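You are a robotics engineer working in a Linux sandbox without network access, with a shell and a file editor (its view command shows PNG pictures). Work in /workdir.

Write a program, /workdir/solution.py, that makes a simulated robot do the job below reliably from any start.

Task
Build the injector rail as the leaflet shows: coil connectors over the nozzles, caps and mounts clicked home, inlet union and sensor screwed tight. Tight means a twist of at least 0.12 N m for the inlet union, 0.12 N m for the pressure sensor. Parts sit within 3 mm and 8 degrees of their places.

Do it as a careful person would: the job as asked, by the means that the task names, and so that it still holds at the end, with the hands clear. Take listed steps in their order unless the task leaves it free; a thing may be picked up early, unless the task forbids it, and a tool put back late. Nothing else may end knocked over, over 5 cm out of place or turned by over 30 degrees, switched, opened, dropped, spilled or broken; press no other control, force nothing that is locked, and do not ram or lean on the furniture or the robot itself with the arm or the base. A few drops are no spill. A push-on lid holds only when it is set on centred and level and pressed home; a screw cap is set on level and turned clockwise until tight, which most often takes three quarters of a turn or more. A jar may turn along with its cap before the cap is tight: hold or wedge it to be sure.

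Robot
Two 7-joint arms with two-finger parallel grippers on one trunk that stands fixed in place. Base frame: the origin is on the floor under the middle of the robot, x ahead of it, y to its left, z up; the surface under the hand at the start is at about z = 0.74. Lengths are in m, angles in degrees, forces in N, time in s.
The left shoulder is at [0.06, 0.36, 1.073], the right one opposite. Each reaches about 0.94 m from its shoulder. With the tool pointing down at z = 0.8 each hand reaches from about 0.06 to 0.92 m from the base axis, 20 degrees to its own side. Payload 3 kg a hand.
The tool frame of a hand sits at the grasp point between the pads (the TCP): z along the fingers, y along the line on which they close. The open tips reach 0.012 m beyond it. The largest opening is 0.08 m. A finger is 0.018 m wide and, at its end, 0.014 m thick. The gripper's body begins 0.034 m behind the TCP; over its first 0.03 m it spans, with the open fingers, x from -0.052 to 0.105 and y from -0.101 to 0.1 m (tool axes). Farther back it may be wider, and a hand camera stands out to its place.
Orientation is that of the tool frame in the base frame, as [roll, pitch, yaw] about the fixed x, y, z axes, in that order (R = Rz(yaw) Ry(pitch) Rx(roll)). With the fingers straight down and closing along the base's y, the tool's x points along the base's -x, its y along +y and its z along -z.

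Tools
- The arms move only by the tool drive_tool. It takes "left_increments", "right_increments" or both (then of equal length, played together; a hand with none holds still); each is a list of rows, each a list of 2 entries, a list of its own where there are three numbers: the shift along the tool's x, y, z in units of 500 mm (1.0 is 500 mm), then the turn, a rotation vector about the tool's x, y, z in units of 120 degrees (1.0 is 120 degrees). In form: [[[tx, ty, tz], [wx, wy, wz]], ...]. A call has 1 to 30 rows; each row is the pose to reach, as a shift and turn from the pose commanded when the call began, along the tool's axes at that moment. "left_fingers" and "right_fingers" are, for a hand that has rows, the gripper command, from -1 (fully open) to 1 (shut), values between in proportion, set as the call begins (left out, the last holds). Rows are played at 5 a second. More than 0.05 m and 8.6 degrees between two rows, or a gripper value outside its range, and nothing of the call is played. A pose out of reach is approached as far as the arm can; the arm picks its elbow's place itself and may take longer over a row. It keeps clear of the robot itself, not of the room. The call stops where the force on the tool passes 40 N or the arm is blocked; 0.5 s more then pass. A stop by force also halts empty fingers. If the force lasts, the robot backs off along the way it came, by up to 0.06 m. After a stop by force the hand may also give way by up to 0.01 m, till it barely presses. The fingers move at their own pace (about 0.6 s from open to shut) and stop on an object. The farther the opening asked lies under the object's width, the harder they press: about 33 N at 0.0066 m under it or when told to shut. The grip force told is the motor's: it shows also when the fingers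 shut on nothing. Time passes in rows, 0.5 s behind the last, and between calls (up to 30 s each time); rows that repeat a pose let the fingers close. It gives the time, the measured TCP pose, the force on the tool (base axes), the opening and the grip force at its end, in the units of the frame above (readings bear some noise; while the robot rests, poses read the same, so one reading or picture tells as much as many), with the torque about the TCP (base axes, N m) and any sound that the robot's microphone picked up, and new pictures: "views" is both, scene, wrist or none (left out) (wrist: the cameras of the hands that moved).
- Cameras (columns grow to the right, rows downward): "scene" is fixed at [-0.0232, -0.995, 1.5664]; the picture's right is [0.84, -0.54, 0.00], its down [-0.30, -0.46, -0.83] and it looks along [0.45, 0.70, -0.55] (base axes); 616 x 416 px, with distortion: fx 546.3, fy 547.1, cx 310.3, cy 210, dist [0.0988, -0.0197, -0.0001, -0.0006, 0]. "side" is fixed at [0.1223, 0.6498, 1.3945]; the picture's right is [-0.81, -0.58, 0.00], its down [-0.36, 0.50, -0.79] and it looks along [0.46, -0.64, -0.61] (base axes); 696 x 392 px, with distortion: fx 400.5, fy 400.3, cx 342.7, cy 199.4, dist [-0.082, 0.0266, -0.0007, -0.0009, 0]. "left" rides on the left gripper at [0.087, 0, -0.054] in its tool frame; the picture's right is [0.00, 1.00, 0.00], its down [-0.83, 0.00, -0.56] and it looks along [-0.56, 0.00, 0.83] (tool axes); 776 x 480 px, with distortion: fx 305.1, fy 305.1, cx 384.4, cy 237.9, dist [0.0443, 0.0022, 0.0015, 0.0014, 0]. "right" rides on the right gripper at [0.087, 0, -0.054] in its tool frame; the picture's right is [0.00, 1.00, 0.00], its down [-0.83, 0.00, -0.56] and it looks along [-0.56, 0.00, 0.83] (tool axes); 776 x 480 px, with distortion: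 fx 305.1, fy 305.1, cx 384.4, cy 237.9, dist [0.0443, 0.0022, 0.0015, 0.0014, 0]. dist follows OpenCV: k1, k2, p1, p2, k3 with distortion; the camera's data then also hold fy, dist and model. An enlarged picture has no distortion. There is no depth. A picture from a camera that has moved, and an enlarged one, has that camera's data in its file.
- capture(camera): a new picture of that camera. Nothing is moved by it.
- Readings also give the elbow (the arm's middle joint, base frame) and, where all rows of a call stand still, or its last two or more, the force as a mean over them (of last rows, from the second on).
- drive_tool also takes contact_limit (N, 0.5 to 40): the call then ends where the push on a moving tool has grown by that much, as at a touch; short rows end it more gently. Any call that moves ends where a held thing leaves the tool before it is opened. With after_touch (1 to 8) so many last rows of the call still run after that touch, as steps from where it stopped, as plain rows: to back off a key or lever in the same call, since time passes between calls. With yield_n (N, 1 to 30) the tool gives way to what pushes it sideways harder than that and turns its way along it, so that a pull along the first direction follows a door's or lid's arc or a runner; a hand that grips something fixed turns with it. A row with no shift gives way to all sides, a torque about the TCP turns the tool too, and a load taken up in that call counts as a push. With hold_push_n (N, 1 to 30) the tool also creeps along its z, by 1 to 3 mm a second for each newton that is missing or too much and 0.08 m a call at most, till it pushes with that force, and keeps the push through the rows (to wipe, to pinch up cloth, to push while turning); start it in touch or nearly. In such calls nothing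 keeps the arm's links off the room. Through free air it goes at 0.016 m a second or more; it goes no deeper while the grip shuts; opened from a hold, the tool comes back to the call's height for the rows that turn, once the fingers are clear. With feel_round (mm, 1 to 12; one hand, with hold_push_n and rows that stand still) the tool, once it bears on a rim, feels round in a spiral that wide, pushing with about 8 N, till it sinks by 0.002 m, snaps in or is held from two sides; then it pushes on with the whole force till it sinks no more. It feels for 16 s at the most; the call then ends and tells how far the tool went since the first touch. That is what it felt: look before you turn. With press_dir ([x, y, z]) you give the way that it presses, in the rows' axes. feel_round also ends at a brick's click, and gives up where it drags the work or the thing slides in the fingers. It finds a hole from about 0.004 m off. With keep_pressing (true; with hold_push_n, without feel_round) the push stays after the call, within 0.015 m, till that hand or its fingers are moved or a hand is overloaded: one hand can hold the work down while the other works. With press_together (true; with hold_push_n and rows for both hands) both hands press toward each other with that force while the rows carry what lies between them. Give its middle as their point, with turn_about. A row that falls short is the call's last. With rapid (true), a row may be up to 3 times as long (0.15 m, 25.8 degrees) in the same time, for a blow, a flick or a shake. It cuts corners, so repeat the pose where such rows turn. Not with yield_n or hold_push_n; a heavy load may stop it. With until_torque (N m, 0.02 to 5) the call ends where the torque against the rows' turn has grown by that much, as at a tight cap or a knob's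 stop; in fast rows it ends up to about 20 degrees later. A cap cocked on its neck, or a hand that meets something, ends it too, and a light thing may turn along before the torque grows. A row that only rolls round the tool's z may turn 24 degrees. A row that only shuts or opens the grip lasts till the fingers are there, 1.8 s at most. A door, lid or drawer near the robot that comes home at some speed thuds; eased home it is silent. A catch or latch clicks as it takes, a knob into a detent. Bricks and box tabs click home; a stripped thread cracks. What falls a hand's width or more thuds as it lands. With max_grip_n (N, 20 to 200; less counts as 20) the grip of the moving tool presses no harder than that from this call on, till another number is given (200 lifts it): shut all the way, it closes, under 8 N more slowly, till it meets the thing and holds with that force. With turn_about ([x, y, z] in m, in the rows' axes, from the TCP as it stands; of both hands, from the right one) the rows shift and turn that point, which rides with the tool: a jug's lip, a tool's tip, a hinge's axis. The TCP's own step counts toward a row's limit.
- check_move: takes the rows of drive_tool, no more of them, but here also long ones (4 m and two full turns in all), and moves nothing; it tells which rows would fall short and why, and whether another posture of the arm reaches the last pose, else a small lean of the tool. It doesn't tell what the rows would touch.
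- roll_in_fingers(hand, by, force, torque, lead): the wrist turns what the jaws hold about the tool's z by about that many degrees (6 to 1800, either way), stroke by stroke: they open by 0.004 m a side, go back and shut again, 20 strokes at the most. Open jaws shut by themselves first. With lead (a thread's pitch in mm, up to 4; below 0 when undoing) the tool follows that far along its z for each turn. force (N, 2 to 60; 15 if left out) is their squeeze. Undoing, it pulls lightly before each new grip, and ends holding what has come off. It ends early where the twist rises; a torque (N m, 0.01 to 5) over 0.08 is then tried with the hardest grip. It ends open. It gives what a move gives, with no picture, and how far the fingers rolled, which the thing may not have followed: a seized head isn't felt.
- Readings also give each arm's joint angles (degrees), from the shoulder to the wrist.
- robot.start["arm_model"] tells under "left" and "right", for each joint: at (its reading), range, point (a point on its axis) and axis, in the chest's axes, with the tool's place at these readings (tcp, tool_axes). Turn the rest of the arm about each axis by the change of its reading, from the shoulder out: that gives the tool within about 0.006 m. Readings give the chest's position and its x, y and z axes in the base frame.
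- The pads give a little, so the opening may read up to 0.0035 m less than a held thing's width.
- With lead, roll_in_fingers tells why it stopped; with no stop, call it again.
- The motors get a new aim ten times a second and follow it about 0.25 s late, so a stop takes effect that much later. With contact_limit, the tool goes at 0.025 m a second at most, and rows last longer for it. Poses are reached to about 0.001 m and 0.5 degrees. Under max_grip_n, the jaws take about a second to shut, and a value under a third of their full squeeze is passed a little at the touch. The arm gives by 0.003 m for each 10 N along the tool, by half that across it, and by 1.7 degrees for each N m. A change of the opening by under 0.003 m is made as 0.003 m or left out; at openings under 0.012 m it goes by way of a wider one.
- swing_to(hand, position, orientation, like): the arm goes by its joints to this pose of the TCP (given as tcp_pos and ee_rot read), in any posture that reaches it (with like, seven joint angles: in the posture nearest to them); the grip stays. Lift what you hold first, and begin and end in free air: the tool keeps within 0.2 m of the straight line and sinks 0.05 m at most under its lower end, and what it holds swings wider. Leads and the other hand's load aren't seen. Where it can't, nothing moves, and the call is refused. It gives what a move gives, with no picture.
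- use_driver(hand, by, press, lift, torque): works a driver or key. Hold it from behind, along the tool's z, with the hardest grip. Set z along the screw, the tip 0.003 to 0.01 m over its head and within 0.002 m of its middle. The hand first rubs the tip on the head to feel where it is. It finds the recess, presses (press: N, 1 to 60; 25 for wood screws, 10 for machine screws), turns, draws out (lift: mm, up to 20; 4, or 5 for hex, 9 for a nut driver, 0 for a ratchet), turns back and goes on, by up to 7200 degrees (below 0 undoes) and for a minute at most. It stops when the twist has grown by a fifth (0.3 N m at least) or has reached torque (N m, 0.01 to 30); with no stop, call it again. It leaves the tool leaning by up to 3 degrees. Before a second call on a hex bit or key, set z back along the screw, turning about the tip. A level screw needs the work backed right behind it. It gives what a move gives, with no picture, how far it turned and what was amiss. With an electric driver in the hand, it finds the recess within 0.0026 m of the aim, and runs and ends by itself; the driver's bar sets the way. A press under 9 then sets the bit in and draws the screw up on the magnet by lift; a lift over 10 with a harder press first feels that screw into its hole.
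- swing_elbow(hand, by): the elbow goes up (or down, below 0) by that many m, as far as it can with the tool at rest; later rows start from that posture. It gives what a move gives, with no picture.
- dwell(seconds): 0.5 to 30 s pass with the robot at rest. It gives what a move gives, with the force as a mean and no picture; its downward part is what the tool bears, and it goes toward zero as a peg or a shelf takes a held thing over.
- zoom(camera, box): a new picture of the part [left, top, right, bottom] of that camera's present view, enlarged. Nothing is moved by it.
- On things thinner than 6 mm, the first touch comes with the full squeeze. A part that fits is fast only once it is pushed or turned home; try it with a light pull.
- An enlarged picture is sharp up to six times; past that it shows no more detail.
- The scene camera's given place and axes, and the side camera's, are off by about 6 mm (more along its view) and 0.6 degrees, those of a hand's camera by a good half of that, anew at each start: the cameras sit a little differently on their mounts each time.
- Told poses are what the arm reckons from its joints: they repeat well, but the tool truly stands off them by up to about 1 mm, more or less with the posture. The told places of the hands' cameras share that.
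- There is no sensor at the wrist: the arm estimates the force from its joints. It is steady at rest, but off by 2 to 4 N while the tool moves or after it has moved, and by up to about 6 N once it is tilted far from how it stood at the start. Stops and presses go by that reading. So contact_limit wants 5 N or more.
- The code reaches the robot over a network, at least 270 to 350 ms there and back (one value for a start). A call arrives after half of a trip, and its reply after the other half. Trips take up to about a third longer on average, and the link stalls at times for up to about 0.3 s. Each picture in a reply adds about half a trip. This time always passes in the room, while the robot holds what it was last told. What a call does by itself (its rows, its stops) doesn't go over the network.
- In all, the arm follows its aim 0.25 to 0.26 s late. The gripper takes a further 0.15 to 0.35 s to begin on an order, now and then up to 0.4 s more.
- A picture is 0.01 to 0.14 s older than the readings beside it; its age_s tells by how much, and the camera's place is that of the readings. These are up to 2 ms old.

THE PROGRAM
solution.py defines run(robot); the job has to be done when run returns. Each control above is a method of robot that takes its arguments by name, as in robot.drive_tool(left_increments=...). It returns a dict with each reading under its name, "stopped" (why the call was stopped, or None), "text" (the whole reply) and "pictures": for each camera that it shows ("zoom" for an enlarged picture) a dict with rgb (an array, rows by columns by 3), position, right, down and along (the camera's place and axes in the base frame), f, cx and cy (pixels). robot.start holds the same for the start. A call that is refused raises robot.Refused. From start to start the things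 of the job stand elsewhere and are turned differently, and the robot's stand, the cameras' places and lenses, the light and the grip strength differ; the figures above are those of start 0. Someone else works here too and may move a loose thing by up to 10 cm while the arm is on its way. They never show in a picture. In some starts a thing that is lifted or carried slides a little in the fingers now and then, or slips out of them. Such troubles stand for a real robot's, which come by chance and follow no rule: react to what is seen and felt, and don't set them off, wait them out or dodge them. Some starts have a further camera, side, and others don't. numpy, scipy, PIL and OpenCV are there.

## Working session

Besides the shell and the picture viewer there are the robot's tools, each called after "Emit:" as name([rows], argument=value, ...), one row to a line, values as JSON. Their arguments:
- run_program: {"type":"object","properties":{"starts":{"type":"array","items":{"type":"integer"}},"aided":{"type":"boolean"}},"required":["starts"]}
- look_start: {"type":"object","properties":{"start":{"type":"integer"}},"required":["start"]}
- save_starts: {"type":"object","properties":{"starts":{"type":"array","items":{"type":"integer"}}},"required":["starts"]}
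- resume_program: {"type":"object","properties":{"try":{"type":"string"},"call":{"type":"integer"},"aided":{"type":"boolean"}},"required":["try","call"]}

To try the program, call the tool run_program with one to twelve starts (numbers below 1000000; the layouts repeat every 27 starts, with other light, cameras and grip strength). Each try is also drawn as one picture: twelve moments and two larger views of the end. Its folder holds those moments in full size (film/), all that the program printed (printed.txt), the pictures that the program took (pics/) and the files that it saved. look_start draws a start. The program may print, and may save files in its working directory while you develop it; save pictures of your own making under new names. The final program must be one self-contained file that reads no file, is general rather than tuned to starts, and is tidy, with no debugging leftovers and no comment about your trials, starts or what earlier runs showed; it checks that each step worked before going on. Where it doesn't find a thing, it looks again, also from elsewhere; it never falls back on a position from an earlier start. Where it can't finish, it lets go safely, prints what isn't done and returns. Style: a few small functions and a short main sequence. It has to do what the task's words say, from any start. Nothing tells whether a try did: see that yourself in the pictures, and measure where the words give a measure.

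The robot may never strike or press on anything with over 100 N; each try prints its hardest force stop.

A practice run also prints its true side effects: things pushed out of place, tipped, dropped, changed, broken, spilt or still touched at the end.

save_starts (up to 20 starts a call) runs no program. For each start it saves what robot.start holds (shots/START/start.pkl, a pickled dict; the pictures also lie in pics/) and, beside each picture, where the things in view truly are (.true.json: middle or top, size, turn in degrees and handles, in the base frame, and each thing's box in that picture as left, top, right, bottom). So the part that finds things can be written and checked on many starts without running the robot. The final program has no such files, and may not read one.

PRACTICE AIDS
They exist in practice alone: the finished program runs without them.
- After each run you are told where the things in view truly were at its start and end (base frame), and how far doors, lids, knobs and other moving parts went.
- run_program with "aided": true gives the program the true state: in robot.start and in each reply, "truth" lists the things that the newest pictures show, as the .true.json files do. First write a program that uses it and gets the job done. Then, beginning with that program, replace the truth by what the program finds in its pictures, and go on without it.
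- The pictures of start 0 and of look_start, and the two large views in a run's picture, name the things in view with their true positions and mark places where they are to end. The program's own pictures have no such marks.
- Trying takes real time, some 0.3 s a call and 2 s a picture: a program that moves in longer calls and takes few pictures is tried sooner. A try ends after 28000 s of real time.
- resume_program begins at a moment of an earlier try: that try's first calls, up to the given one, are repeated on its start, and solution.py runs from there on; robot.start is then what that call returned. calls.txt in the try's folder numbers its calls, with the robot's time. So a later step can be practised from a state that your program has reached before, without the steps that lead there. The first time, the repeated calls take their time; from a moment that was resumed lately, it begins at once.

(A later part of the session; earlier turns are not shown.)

```bash
cd /workdir; ls dev dev/src; cat dev/build.sh; wc -l dev/src/*
```

```text
dev:
a.txt
b.txt
ba.py
ba_f.py
ba_r.py
build.sh
cal.pkl
common.py
ed.py
f.pkl
lib0.py
m.png
m0.png
m1.png
m2.png
mont.py
sol.py
sol_old.py
src
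t10.py
t11.py
t12.py
t2.py
t3.py
t4.py
t5.py
t6.py
t7.py
t8.py
t9.py
t_cal.py
t_fit.py
tune.py
vv.py
x1.py

dev/src:
a_geometry.py
b_shapes.py
c_vision.py
d_arm.py
e_bench.py
f_plan.py
g_steps.py
z_dev.py
#!/bin/bash
# build.sh            -> dev/sol.py only
# build.sh dev [code] -> solution.py with logging (+ extra code line)
# build.sh final      -> clean solution.py
cd /workdir/dev; cat src/[a-y]_*.py > sol.py
if [ "$1" = dev ]; then cat sol.py src/z_dev.py > ../solution.py; echo "$2" >> ../solution.py; fi
if [ "$1" = final ]; then cp sol.py ../solution.py; fi
  167 dev/src/a_geometry.py
  128 dev/src/b_shapes.py
  288 dev/src/c_vision.py
  200 dev/src/d_arm.py
  195 dev/src/e_bench.py
  178 dev/src/f_plan.py
  280 dev/src/g_steps.py
   78 dev/src/z_dev.py
 1514 total
```

```bash
cd /workdir/dev/src; cat a_geometry.py b_shapes.py
```

```text
"""Builds the injector rail: mounts, union and sensor, plungers, coils, caps.

Things are found by fitting their shapes to the hand cameras' pictures. A part that lies on
its side is stood up by passing it from one hand to the other.
Lengths are in mm and angles in degrees; a pose is a 4 x 4 matrix.
"""
import itertools
from dataclasses import dataclass
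from functools import cache, cached_property
from operator import itemgetter

import cv2
import numpy as np
from numpy.linalg import inv, norm
from scipy import ndimage
from scipy.spatial import ConvexHull
from scipy.spatial.transform import Rotation

X, Y, Z = np.eye(3)
first = itemgetter(0)
TABLE = 740.0


class Setback(Exception):
    """A step did not work."""


# ---------------------------------------------------------------- geometry

def pose(shift=(0, 0, 0), turn=(0, 0, 0)):
    matrix = np.eye(4)
    matrix[:3, :3] = cv2.Rodrigues(np.radians(np.array(turn, float)))[0]
    matrix[:3, 3] = shift
    return matrix


def place(matrix):
    return matrix[:3, 3].copy()


def axis(matrix, index=2):
    return matrix[:3, index].copy()


def rotvec(matrix):
    return Rotation.from_matrix(matrix[:3, :3]).as_rotvec(degrees=True)


def apply(matrix, points):
    return np.asarray(points) @ matrix[:3, :3].T + matrix[:3, 3]


def moved(matrix, shift=(0, 0, 0), turn=(0, 0, 0)):
    """The pose shifted, and turned about its own origin, along the outer axes."""
    return pose(place(matrix) + shift, turn) @ pose(-place(matrix)) @ matrix


def unit(vectors):
    return vectors / (norm(vectors, axis=-1, keepdims=True) + 1e-12)


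def angle(a, b):
    return np.degrees(np.arccos(np.clip(unit(a) @ unit(b), -1, 1)))


def bearing(vector):
    return np.degrees(np.arctan2(vector[1], vector[0]))


def wrap(degrees):
    return (degrees + 180) % 360 - 180


def ramp(values, zero, one):
    return np.clip((values - zero) / (one - zero), 0, 1)


def box(xs, ys, zs):
    return np.array(list(itertools.product(xs, ys, zs)), float)


def lathe(*profile, at=(0, 0), sides=32):
    """Corners of a convex turned piece, from its (height, radius) profile."""
    turns = np.arange(sides) * 2 * np.pi / sides
    return np.array([(at[0] + r * np.cos(t), at[1] + r * np.sin(t), z)
                     for z, r in profile for t in turns])


def edge_samples(hull, step):
    """Rows of point, direction and the normals of the two faces, along a convex piece's edges."""
    rows = []
    for face, others in enumerate(hull.neighbors):
        for corner, other in enumerate(others):
            normals = hull.equations[[face, other], :3]
            if other > face and normals[0] @ normals[1] < 0.9999:
                a, b = hull.points[np.delete(hull.simplices[face], corner)]
                count = max(1, round(norm(b - a) / step))
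                rows += [[a + (b - a) * (k + 0.5) / count, unit(b - a), *normals]
                         for k in range(count)]
    return rows


def skin_samples(hull, step):
    """Rows of point and normal, spread over a convex piece's faces."""
    triangles = hull.points[hull.simplices]
    sides = triangles[:, 1:] - triangles[:, :1]
    area = np.cumsum(norm(np.cross(sides[:, 0], sides[:, 1]), axis=1)) / 2
    faces = np.searchsorted(area, np.arange(step ** 2 / 2, area[-1], step ** 2))
    shares = np.random.default_rng(0).dirichlet([1, 1, 1], len(faces))
    return np.stack([np.einsum("ij,ijk->ik", shares, triangles[faces]),
                     hull.equations[faces, :3]], axis=1)


def bounds(hull):
    """The planes of a convex piece's faces and of the box round it."""
    sides = np.column_stack([np.vstack([np.eye(3), -np.eye(3)]),
                             np.concatenate([-hull.max_bound, hull.min_bound])])
    return np.unique(np.vstack([hull.equations, sides]).round(4), axis=0)


class Shape:
    """A body made of convex pieces, each given as (colour, corners)."""

    def __init__(self, *pieces, step=1.5):
        hulls = [ConvexHull(corners) for _, corners in pieces]
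        skins = [skin_samples(hull, 2 * step) for hull in hulls]
        self.step = step
        self.pieces = [corners for _, corners in pieces]
        self.planes = [bounds(hull) for hull in hulls]
        self.edges = np.array([row for hull in hulls for row in edge_samples(hull, step)])
        self.skin = np.vstack(skins)
        self.colours = np.repeat([colour for colour, _ in pieces], [len(s) for s in skins])
        self.corners = np.vstack(self.pieces)
        points = np.vstack([self.corners, self.edges[:, 0], self.skin[:, 0]])
        self.cloud = points[np.unique(points // (2 * step), axis=0, return_index=True)[1]]
        self.length = self.corners[:, 2].max()
        self.middle = (self.corners.min(0) + self.corners.max(0)) / 2
        self.radius = norm(self.corners - self.middle, axis=1).max()

    def hides(self, points, eye, skin=0.9):
        """Which points lie behind or inside the body, as seen from the eye."""
        hidden = np.zeros(len(points), bool)
        for planes in self.planes:
            near = points @ planes[:, :3].T + planes[:, 3] + skin
            far = planes[:, :3] @ eye + planes[:, 3] + skin
            cut = near / (near - far + 1e-9)
            enter = np.where(near > far, cut, 0).max(1, initial=0)
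            hidden |= enter < np.where(near < far, cut, 1).min(1, initial=1)
        return hidden

    def outline(self, eye):
        """Points, directions and weights of the edges in sight; creases count less than rims."""
        facing = np.einsum("ijk,ik->ij", self.edges[:, 2:], eye - self.edges[:, 0]) > 0
        sharp = np.einsum("ij,ij->i", self.edges[:, 2], self.edges[:, 3]) < 0.9
        weights = np.where(facing.all(1), 0.5 * sharp, facing.any(1))
        seen = np.flatnonzero(weights)
        seen = seen[~self.hides(self.edges[seen, 0], eye)]
        return self.edges[seen, 0], self.edges[seen, 1], weights[seen]

    def face(self, eye, count=120):
        """Points, colours and apparent sizes of some patches of the surface in sight."""
        sizes = np.einsum("ij,ij->i", self.skin[:, 1], unit(eye - self.skin[:, 0]))
        seen = np.flatnonzero(sizes > 0.3)
        seen = seen[::1 + len(seen) // count]
        seen = seen[~self.hides(self.skin[seen, 0], eye)]
        return self.skin[seen, 0], self.colours[seen], sizes[seen]


# ---------------------------------------------------------------- the things of the job

@dataclass(eq=False)
class Kind:
    """A sort of thing. Its z axis runs from its foot to its top, as it sits when fitted."""

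    name: str
    shape: Shape
    rests: tuple = ((0, 0),)    # tilts and rolls in which it can rest on the table
    colour: str = ""            # a colour that gives it away
    sides: int = 0              # how often its look repeats round its axis; 0 if it is round
    top: float = 0              # height on it of the grasp point when held from above,
    flank: float = 0            # and when held across; only slender parts are handed over like that
    spots: tuple = ()           # its places on the rail
    mouth: float = 0            # height on the rail where its foot goes in,
    home: float = 0             # and where its foot ends up
    drop: float = 0             # how far it is left to slide home by itself
    joint: str = "loose"


@dataclass(eq=False)
class Thing:
    kind: Kind
    at: np.ndarray
    score: float = 1            # how well it matched the picture in which it was found

    @property
    def middle(self):
        return apply(self.at, self.kind.shape.middle)

    @property
    def tilt(self):
        return angle(axis(self.at), Z)

    @property
    def cloud(self):
        return apply(self.at, self.kind.shape.cloud)

    def distance(self, at):
        """How far any point of it would move at most if it took another pose."""
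        return norm(apply(at - self.at, self.kind.shape.corners), axis=1).max()


@dataclass(eq=False)
class Seat:
    kind: Kind
    spot: tuple
    filled: bool = False
    fastened: bool = False
    checked: bool = False


def disc(height, radius, at=(0, 0)):
    return lathe((height - 0.1, 0), (height, radius), at=at)


TUBES = [(x, -11.5) for x in (-51, -17, 17, 51)]
PORTS = [(-96, -11.5), (96, -11.5)]
SOCKETS = [(-62, 35.6), (62, 35.6)]

RAIL = Kind("rail", Shape(
    ("grey", box((-111.8, 111.8), (-33.2, 50.3), (0, 2.3))),
    ("grey", box((-75.2, 75.2), (-28.1, 5.1), (2.3, 26.2))),
    *[("grey", box((75.2 * end, 109.3 * end), (-28, 5), (2.3, 18.4))) for end in (-1, 1)],
    *[("steel", lathe((26.2, 7.5), (62, 7.5), at=at)) for at in TUBES],
    *[("black", disc(61.8, 5.5, at)) for at in TUBES],
    *[("grey", lathe((18.4, 10.9), (27.3, 10.9), at=at)) for at in PORTS],
    *[("black", disc(26.5, 5.5, at)) for at in PORTS],
    *[("grey", lathe((2.3, 10.8), (12, 10.8), at=at)) for at in SOCKETS],
    *[("steel", disc(11.2, 6.05, at)) for at in SOCKETS],
    *[("brass", apply(pose((x, -28, 11.5), 90 * X), lathe((0, 3), (22.5, 2.7), sides=16)))
      for x, _ in TUBES],
    step=3), sides=1)
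PLATE = Kind("parts plate", Shape(
    ("grey", box((-87, 87), (-51, 51), (0, 14))),
    *[("black", disc(14, 5.7, (x, y))) for x in (-63, -21, 21, 63) for y in (-28, 28)],
    step=3), sides=2)
MOUNT = Kind("rubber mount", Shape(
    ("black", lathe((0, 4.2), (1.2, 5.4), (8, 5.4))),
    ("black", lathe((8, 9.2), (8.8, 10), (23, 10))),
    ("steel", lathe((23, 10), (24.5, 10))),
    ("steel", lathe((24.5, 2.8), (35.7, 2.8), (36.5, 2), sides=16))),
    rests=((90, 0), (0, 0)), top=29, flank=6.5, spots=SOCKETS, mouth=12, home=4.8, joint="click")
UNION = Kind("inlet union", Shape(
    ("brass", lathe((0, 4.4), (0.7, 5.1), (6.8, 5.1))),
    ("brass", lathe((6.8, 10.8), (7.7, 11.5), (17, 11.5), (17.9, 10.8), sides=6)),
    ("brass", lathe((17.9, 5.1), (24.8, 5.1))),
    *[("brass", lathe((z, 6), (z + 5.1, 4.9))) for z in (24.8, 29.9, 34.9)],
    ("black", disc(40, 3.7))),
    rests=((100.5, 30), (100.5, 10), (100.5, 50), (90, 0), (90, 30), (0, 0)), colour="brass",
    sides=6, top=33, flank=10, spots=PORTS[:1], mouth=27.3, home=21, joint="screw")
SENSOR = Kind("pressure sensor", Shape(
    ("brass", lathe((0, 4.2), (1, 5.1), (7, 5.1))),
    ("blue", lathe((7, 11), (7.5, 11.5), (25.5, 11.5), (27, 10))),
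    ("black", lathe((27, 7.4), (38, 7.4), (39, 6.4)))),
    rests=((90, 0), (0, 0)), colour="blue",
    top=33, flank=10, spots=PORTS[1:], mouth=27.3, home=21, joint="screw")
PLUNGER = Kind("plunger", Shape(
    ("black", lathe((0, 4.3), (1, 4.9), (2.5, 4.9))),
    ("steel", lathe((2.5, 5), (33.2, 5), (34, 4.2)))),
    rests=((0, 0), (90, 0)), top=31, flank=8, spots=TUBES, mouth=62, home=33, drop=16)
COIL = Kind("coil", Shape(
    ("red", lathe((0, 12.6), (0.4, 13), (27.4, 13), (28, 12.4))),
    ("red", disc(28, 8)), ("red", disc(0.1, 8)),
    ("steel", box((-8.5, 8.5), (12.5, 14.3), (0, 28))),
    ("black", box((-8.7, 8.7), (-25.7, -11), (13.4, 26.7)))),
    rests=((0, 0), (180, 0), *[(90, roll) for roll in (0, 80, 108, 180, 252, 280)]), colour="red",
    sides=1, top=26, spots=TUBES, mouth=62, home=26.2)
CAP = Kind("cap", Shape(
    ("black", lathe((0, 10.6), (0.4, 11), (14.8, 11), (16, 9.8))), ("black", disc(0.1, 8))),
    rests=((0, 0), (180, 0), (90, 0)),
    top=17, spots=TUBES, mouth=62, home=55.6, joint="click")
LEAFLET = (MOUNT, UNION, SENSOR, PLUNGER, COIL, CAP)


def grounded(kind, at, level=TABLE):
    """The pose lowered or raised until the thing rests at that level."""
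    return moved(at, (level - apply(at, kind.shape.corners)[:, 2].min()) * Z)


def resting(kind, rest, point, level=TABLE):
    """Poses, in all headings, of a thing that rests with its middle over a point."""
    tilt, roll = rest
    at = pose(turn=tilt * X) @ pose(turn=roll * Z) @ pose(-kind.shape.middle)
    headings = np.arange(0, 360 / (1 if tilt else kind.sides or 360), 15 if kind.spots else 5)
    return [pose(point * (1, 1, 0), heading * Z) @ grounded(kind, at, level) for heading in headings]
```

```bash
cd /workdir/dev/src; cat c_vision.py
```

```text
# ---------------------------------------------------------------- fitting shapes to pictures

WOOD = np.float32([165, 140, 105])


def gradients(rgb, blur):
    """The colour gradient's structure tensor (xx, xy, yy) at each pixel."""
    dy, dx = np.gradient(cv2.GaussianBlur(rgb, (0, 0), blur), axis=(0, 1))
    return np.dstack([(dx * dx).sum(2), (dx * dy).sum(2), (dy * dy).sum(2)])


def edge_power(tensor, nx, ny):
    """The squared gradient along a direction, where it mainly runs that way."""
    along = tensor[..., 0] * nx * nx + 2 * tensor[..., 1] * nx * ny + tensor[..., 2] * ny * ny
    return np.maximum(along - 4 * (tensor[..., 0] + tensor[..., 2] - along), 0)


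def tints(rgb):
    """Redness, yellowness and lightness; shade changes only the last."""
    return np.log(rgb + 8) @ np.float32([[1, 0, 1 / 3], [-1, 1, 1 / 3], [0, -1, 1 / 3]])


def wood_around(tint, width):
    """The tint of the table's wood near each pixel, followed gradually into glare and shade."""
    sparse = tint[::4, ::4]
    wood = np.broadcast_to(tints(WOOD), sparse.shape)
    window = (int(width / 4) + 1,) * 2
    for limits in (0.09, 0.09, 0.6), (0.05, 0.06, 0.4), (0.04, 0.05, 0.4):
        wooden = np.float32((abs(sparse - wood) < limits).all(2))
        wood = ((cv2.blur(sparse * wooden[..., None], window) + 0.03 * wood)
                / (cv2.blur(wooden, window) + 0.03)[..., None])
    return cv2.resize(wood, tint.shape[1::-1])


def white_balance(rgb):
    """Gains that give the table, which fills most of this picture, the colour of wood."""
    red, yellow, _ = np.percentile(tints(np.float32(rgb[rgb.max(2) < 252])), 60, axis=0)
    return WOOD / ((WOOD[1] + 8) * np.exp([red, 0, -yellow]) - 8)


def balanced(rgb, gains):
    """A picture without its camera's colour cast. Clipped red is filled in as for wood; glare is white."""
    levels = np.float32(rgb * gains)
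    levels[..., 0] = np.maximum(levels[..., 0], (rgb[..., 0] > 251) * levels[..., 1] * WOOD[0] / WOOD[1])
    levels[(rgb[..., 1] > 248) & (levels[..., 2] > 215)] = 255
    return levels


class View:
    """A picture without distortion, and the pose of its camera."""

    def __init__(self, rgb, focal, centre, camera):
        self.rgb, self.focal, self.centre, self.camera = rgb, focal, np.array(centre), camera
        self.eye = place(camera)
        self.size = np.array(rgb.shape[1::-1])
        self.screens = []

    def project(self, points):
        local = (points - self.eye) @ self.camera[:3, :3]
        return local[..., :2] / np.maximum(local[..., 2:], 1) * self.focal + self.centre

    def onto(self, pixels, point, normal=Z):
        """Where the pixels' rays meet a plane."""
        rays = (pixels - self.centre) / self.focal @ self.camera[:3, :2].T + axis(self.camera)
        return self.eye + rays * ((point - self.eye) @ normal / (rays @ normal))[..., None]

    def scale(self, point):
        return self.focal / max((point - self.eye) @ axis(self.camera), 50)

    def shows(self, points):
        """Which points are in the frame and not behind one of the screens (shape, pose)."""
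        pixels = self.project(points)
        seen = ((pixels > 2) & (pixels < self.size - 3)).all(1)
        for shape, at in self.screens:
            seen &= ~shape.hides(apply(inv(at), points), apply(inv(at), self.eye), skin=-0.5)
        return seen

    def outline(self, shape, at):
        """Points, pixels, picture normals and weights of a shape's edges in sight."""
        points, directions, weights = shape.outline(apply(inv(at), self.eye))
        points, directions = apply(at, points), directions @ at[:3, :3].T
        pixels = self.project(points)
        normals = unit(self.project(points + 0.1 * directions) - pixels)[:, ::-1] * [1, -1]
        seen = self.shows(points)
        return points[seen], pixels[seen], normals[seen], weights[seen]

    def silhouette(self, shape, at):
        mask = np.zeros(self.rgb.shape[:2], np.uint8)
        for corners in shape.pieces:
            pixels = self.project(apply(at, corners)).clip(-5000, 5000).round().astype(np.int32)
            cv2.fillConvexPoly(mask, cv2.convexHull(pixels), 1)
        return mask

    def clear(self, margin=0):
        """Which pixels show none of the screens, nor lie within so many pixels of one."""
        covered = np.any([self.silhouette(shape, at) for shape, at in self.screens], axis=0)
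        return ~ndimage.maximum_filter(covered, 2 * margin + 1)

    def odd(self):
        """How much each pixel looks like an unknown thing: not wood, and near a sharp edge."""
        clear = self.clear(4)
        edged = ndimage.maximum_filter((self.tensor[..., 0] + self.tensor[..., 2]) * clear, 15) > 120
        return (1 - self.colours["wood"]) * edged * clear

    def seen_from(self, frame):
        """The same view with all places given in another frame."""
        view = View(self.rgb, self.focal, self.centre, inv(frame) @ self.camera)
        view.screens = [(shape, inv(frame) @ at) for shape, at in self.screens]
        return view

    def shrunk(self, factor):
        rgb = cv2.resize(self.rgb, None, fx=factor, fy=factor, interpolation=cv2.INTER_AREA)
        view = View(rgb, self.focal * factor, (self.centre + 0.5) * factor - 0.5, self.camera)
        view.screens = self.screens
        return view

    @cached_property
    def tensor(self):
        return gradients(self.rgb, 1.2)

    @cached_property
    def colours(self):
        """How well each pixel matches each colour (0 to 1), judged against the wood near it."""
        tint = tints(cv2.GaussianBlur(self.rgb, (0, 0), 0.8))
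        wood = wood_around(tint, 70 * self.focal / max(self.eye[2] - TABLE, 150))
        red, yellow, light = (tint - wood).transpose(2, 0, 1)
        reddish = ramp(red - np.maximum(yellow, 0), 0.1, 0.3)
        blue = ramp(-red - yellow, 0.7, 0.95)
        brass = ramp(yellow, 0.08, 0.22) * (1 - reddish)
        plain = 1 - np.maximum.reduce([reddish, blue, brass])
        grey = ramp(-yellow / wood[..., 1], 0.25, 0.55) * plain
        return {"red": reddish, "blue": blue, "brass": brass, "grey": grey,
                "black": ramp(-light + 0.25 * grey, 0.45, 0.85) * plain,
                "steel": np.maximum(grey, ramp(-light, 0.15, 0.45) * plain),
                "wood": (abs(red) < 0.13) * plain * (1 - grey) * ramp(light, -0.5, -0.3)}


def search(view, shape, guesses, reach, normal=Z):
    """Slides each guessed pose along a plane to where edges and colours fit best; best first.

    reach is how far, or a pair: how far up and down the picture, and how far across it.
    """
    middle = apply(guesses[0], shape.middle)
    view = view.shrunk(min(1, 2.4 / shape.step / view.scale(middle)))
    span = (np.full(2, reach) * view.scale(middle)).astype(int) + 1
    tensor = gradients(view.rgb, 0.7)
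    powers = [edge_power(tensor, np.cos(t), np.sin(t)) for t in np.arange(12) * np.pi / 12]
    layers = [cv2.blur(cv2.dilate(p / (p + 200), np.ones((2, 2))), (2, 2), anchor=(0, 0))
              for p in powers] + list(view.colours.values())
    layers = np.pad(np.float32(layers), [(0, 0), *zip(span, span)], constant_values=0.2)
    windows = np.lib.stride_tricks.sliding_window_view(layers, 2 * span + 1, axis=(1, 2))
    layer_of = {colour: 12 + k for k, colour in enumerate(view.colours)}

    def votes(layer, pixels, weights):
        every = slice(None, None, 1 + len(pixels) // 200)
        columns, rows = pixels[every].round().astype(int).T
        return np.tensordot(np.float32(weights[every] / (weights[every].sum() + 1)),
                            windows[np.array(layer, int)[every], rows, columns], 1)

    found = []
    for guess in guesses:
        _, pixels, normals, weights = view.outline(shape, guess)
        score = 0.6 * votes(np.round(bearing(normals.T) / 15) % 12, pixels, weights)
        points, colours, sizes = shape.face(apply(inv(guess), view.eye))
        seen = view.shows(apply(guess, points))
        score += 0.4 * votes([layer_of[colour] for colour in colours[seen]],
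                             view.project(apply(guess, points[seen])), sizes[seen])
        offset = (np.unravel_index(score.argmax(), score.shape) - span)[::-1]
        middle = apply(guess, shape.middle)
        shift = view.onto(view.project(middle) + offset, middle, normal) - middle
        found.append((score.max(), moved(guess, shift)))
    return sorted(found, key=first, reverse=True)


def edge_peaks(view, shape, at, reach):
    """Per outline point: how it moves with the pose, and the picture's edges across it."""
    points, pixels, normals, weights = view.outline(shape, at)
    scale = view.scale(apply(at, shape.middle))
    offsets = np.linspace(-reach, reach, 41)
    if not len(points):
        return np.zeros((0, 6)), np.zeros((0, 39)), np.zeros((0, 39)), weights
    lines = np.float32(pixels[:, None] + normals[:, None] * offsets[:, None] * scale)
    tensor = cv2.remap(view.tensor, lines[..., 0], lines[..., 1], cv2.INTER_CUBIC)
    power = edge_power(tensor, normals[:, :1], normals[:, 1:])
    before, here, after = power[:, :-2], power[:, 1:-1], power[:, 2:]
    strengths = ((here > before) & (here >= after)) * here / (here + 12 + 0.1 * power.max(1)[:, None])
    between = np.clip((before - after) / (2 * (before - 2 * here + after) - 1e-6), -0.5, 0.5)
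    pull = np.stack([((view.project(points + 0.01 * way) - pixels) * normals).sum(1)
                     for way in np.eye(3)], axis=1) / (0.01 * scale)
    motion = np.hstack([pull, np.radians(np.cross(points - apply(at, shape.middle), pull))])
    return motion, offsets[1:-1] + between * reach / 20, strengths, weights


def refine(views, shape, start, slack, widths=(0.9, 0.55, 0.3, 0.2)):
    """Draws a pose onto the pictures' edges. Gives the share of edges that were met, and the pose.

    slack is how far it may well be off: three shifts and three turns, along the outer axes.
    """
    middle = apply(start, shape.middle)
    stiffness = np.diag(1 / np.square(slack, dtype=float))
    change, at = np.zeros(6), start
    for width in widths:
        width = max(width, 0.7 / views[0].scale(middle))
        motion, offsets, strengths, weights = (
            np.concatenate(column)
            for column in zip(*[edge_peaks(view, shape, at, 3.5 * width) for view in views]))
        step = np.zeros(6)
        for _ in range(12):
            votes = strengths * np.exp(-0.5 * ((offsets - (motion @ step)[:, None]) / width) ** 2)
            met = votes.sum(1)
            rows = motion.T * weights / (met + 0.15) / (8 * width ** 2)
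            step = np.linalg.solve(rows * met @ motion + stiffness,
                                   rows @ (votes * offsets).sum(1) - stiffness @ change)
        change += step
        at = pose(middle + change[:3], change[3:]) @ pose(-middle) @ start
    return np.minimum(met, 1) @ weights / (weights.sum() + 5), at


def colour_match(view, shape, at):
    points, colours, sizes = shape.face(apply(inv(at), view.eye))
    seen = view.shows(apply(at, points))
    pixels = view.project(apply(at, points[seen])).round().astype(int)
    matches = [view.colours[colour][row, column]
               for colour, (column, row) in zip(colours[seen], pixels)]
    return matches @ sizes[seen] / (sizes[seen].sum() + 0.5)


def polish(view, shape, at, slack):
    """The fit nearest to a pose, as (score from 0 to 1, pose)."""
    met, at = refine([view], shape, at, slack)
    return 0.65 * met + 0.35 * colour_match(view, shape, at), at


def fit(view, shape, guesses, reach, slack, normal=Z):
    """The best fit within reach of any of the guessed poses."""
    found = search(view, shape, guesses, reach, normal)
    if reach > 25:
        again = [moved(at, turn=turn * normal) for _, at in found[:4] for turn in (-2, 0, 2)]
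        found = search(view, shape, again, 8, normal)
    return max((polish(view, shape, at, slack) for score, at in found[:4] if score > found[0][0] - 0.06),
               key=first)


def fit_held(view, held):
    """The best fit of a part that may have slid or turned between the fingers, in the tool frame."""
    shape, ray = held.kind.shape, unit(held.middle - view.eye)
    starts = [held.at]
    for turn in (0, -6, 6, -12, 12, -19, 19, -27, 27):
        guesses = [pose(depth * ray, turn * Y) @ held.at @ pose(turn=roll * Z) for depth in range(-8, 9, 2)
                   for roll in ((0, -20, 20) if held.kind is UNION else (0,))]
        starts += [at for _, at in search(view, shape, guesses, (8, 1), ray)[:3]]
    fits = [polish(view, shape, at, (2, 0.7, 2, 1, 4, 2)) for at in starts]
    return max(fits, key=lambda entry: entry[0] - 0.01 * min(held.distance(entry[1]), 5))


class Fingers:
    """Straight edges of the fully open fingers in the tool frame, to calibrate the camera by."""

    middle = np.zeros(3)
    lines = np.array([
        [(6.30, 41.51, 11.73), (6.75, 51.04, 11.64)], [(8.43, 54.39, 9.36), (8.75, 54.29, -4.81)],
        [(8.65, 55.44, -5.18), (10.20, 65.17, -22.01)], [(5.34, 40.08, 12.36), (2.27, 40.0, 12.41)],
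        [(-9.28, 48.19, -5.87), (-10.42, 56.40, -20.06)], [(8.62, 49.46, -5.83), (8.54, 49.51, 8.7)],
        [(-9.32, 39.79, -4.90), (-9.54, 47.36, -4.99)], [(-9.05, 40.1, -5.26), (-9.06, 40.0, 1.68)],
        [(8.64, 48.09, -5.57), (-8.8, 48.07, -5.6)], [(-3.27, 52.01, -23.08), (-10.79, 51.66, -23.55)]])

    def outline(self, eye):
        lines = np.vstack([self.lines, self.lines * (1, -1, 1)])
        points = np.linspace(lines[:, 0], lines[:, 1], 16)[1:-1]
        directions = np.broadcast_to(unit(lines[:, 1] - lines[:, 0]), points.shape)
        return points.reshape(-1, 3), directions.reshape(-1, 3), np.ones(points.size // 3)

    def find(self, views):
        """Where the fingers seem to stand in views taken in the tool frame: (score, pose)."""
        shifts = np.mgrid[-13:13:0.8, -10:10:0.8, -13:13:0.8].reshape(3, -1).T
        score = 0
        for view in views:
            view = view.shrunk(0.25)
            tensor = cv2.blur(view.tensor, (2, 2))
            points, _, normals, _ = view.outline(self, np.eye(4))
            for point, normal in zip(points[::3], normals[::3]):
                columns, rows = view.project(point + shifts).clip(0, view.size - 1).round().astype(int).T
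                power = edge_power(tensor[rows, columns], *normal)
                score = score + power / (power + 200)
        return refine(views, self, pose(shifts[score.argmax()]), (5, 5, 5, 0.5, 0.5, 0.5),
                      widths=(0.7, 0.4, 0.25, 0.12, 0.1))
```

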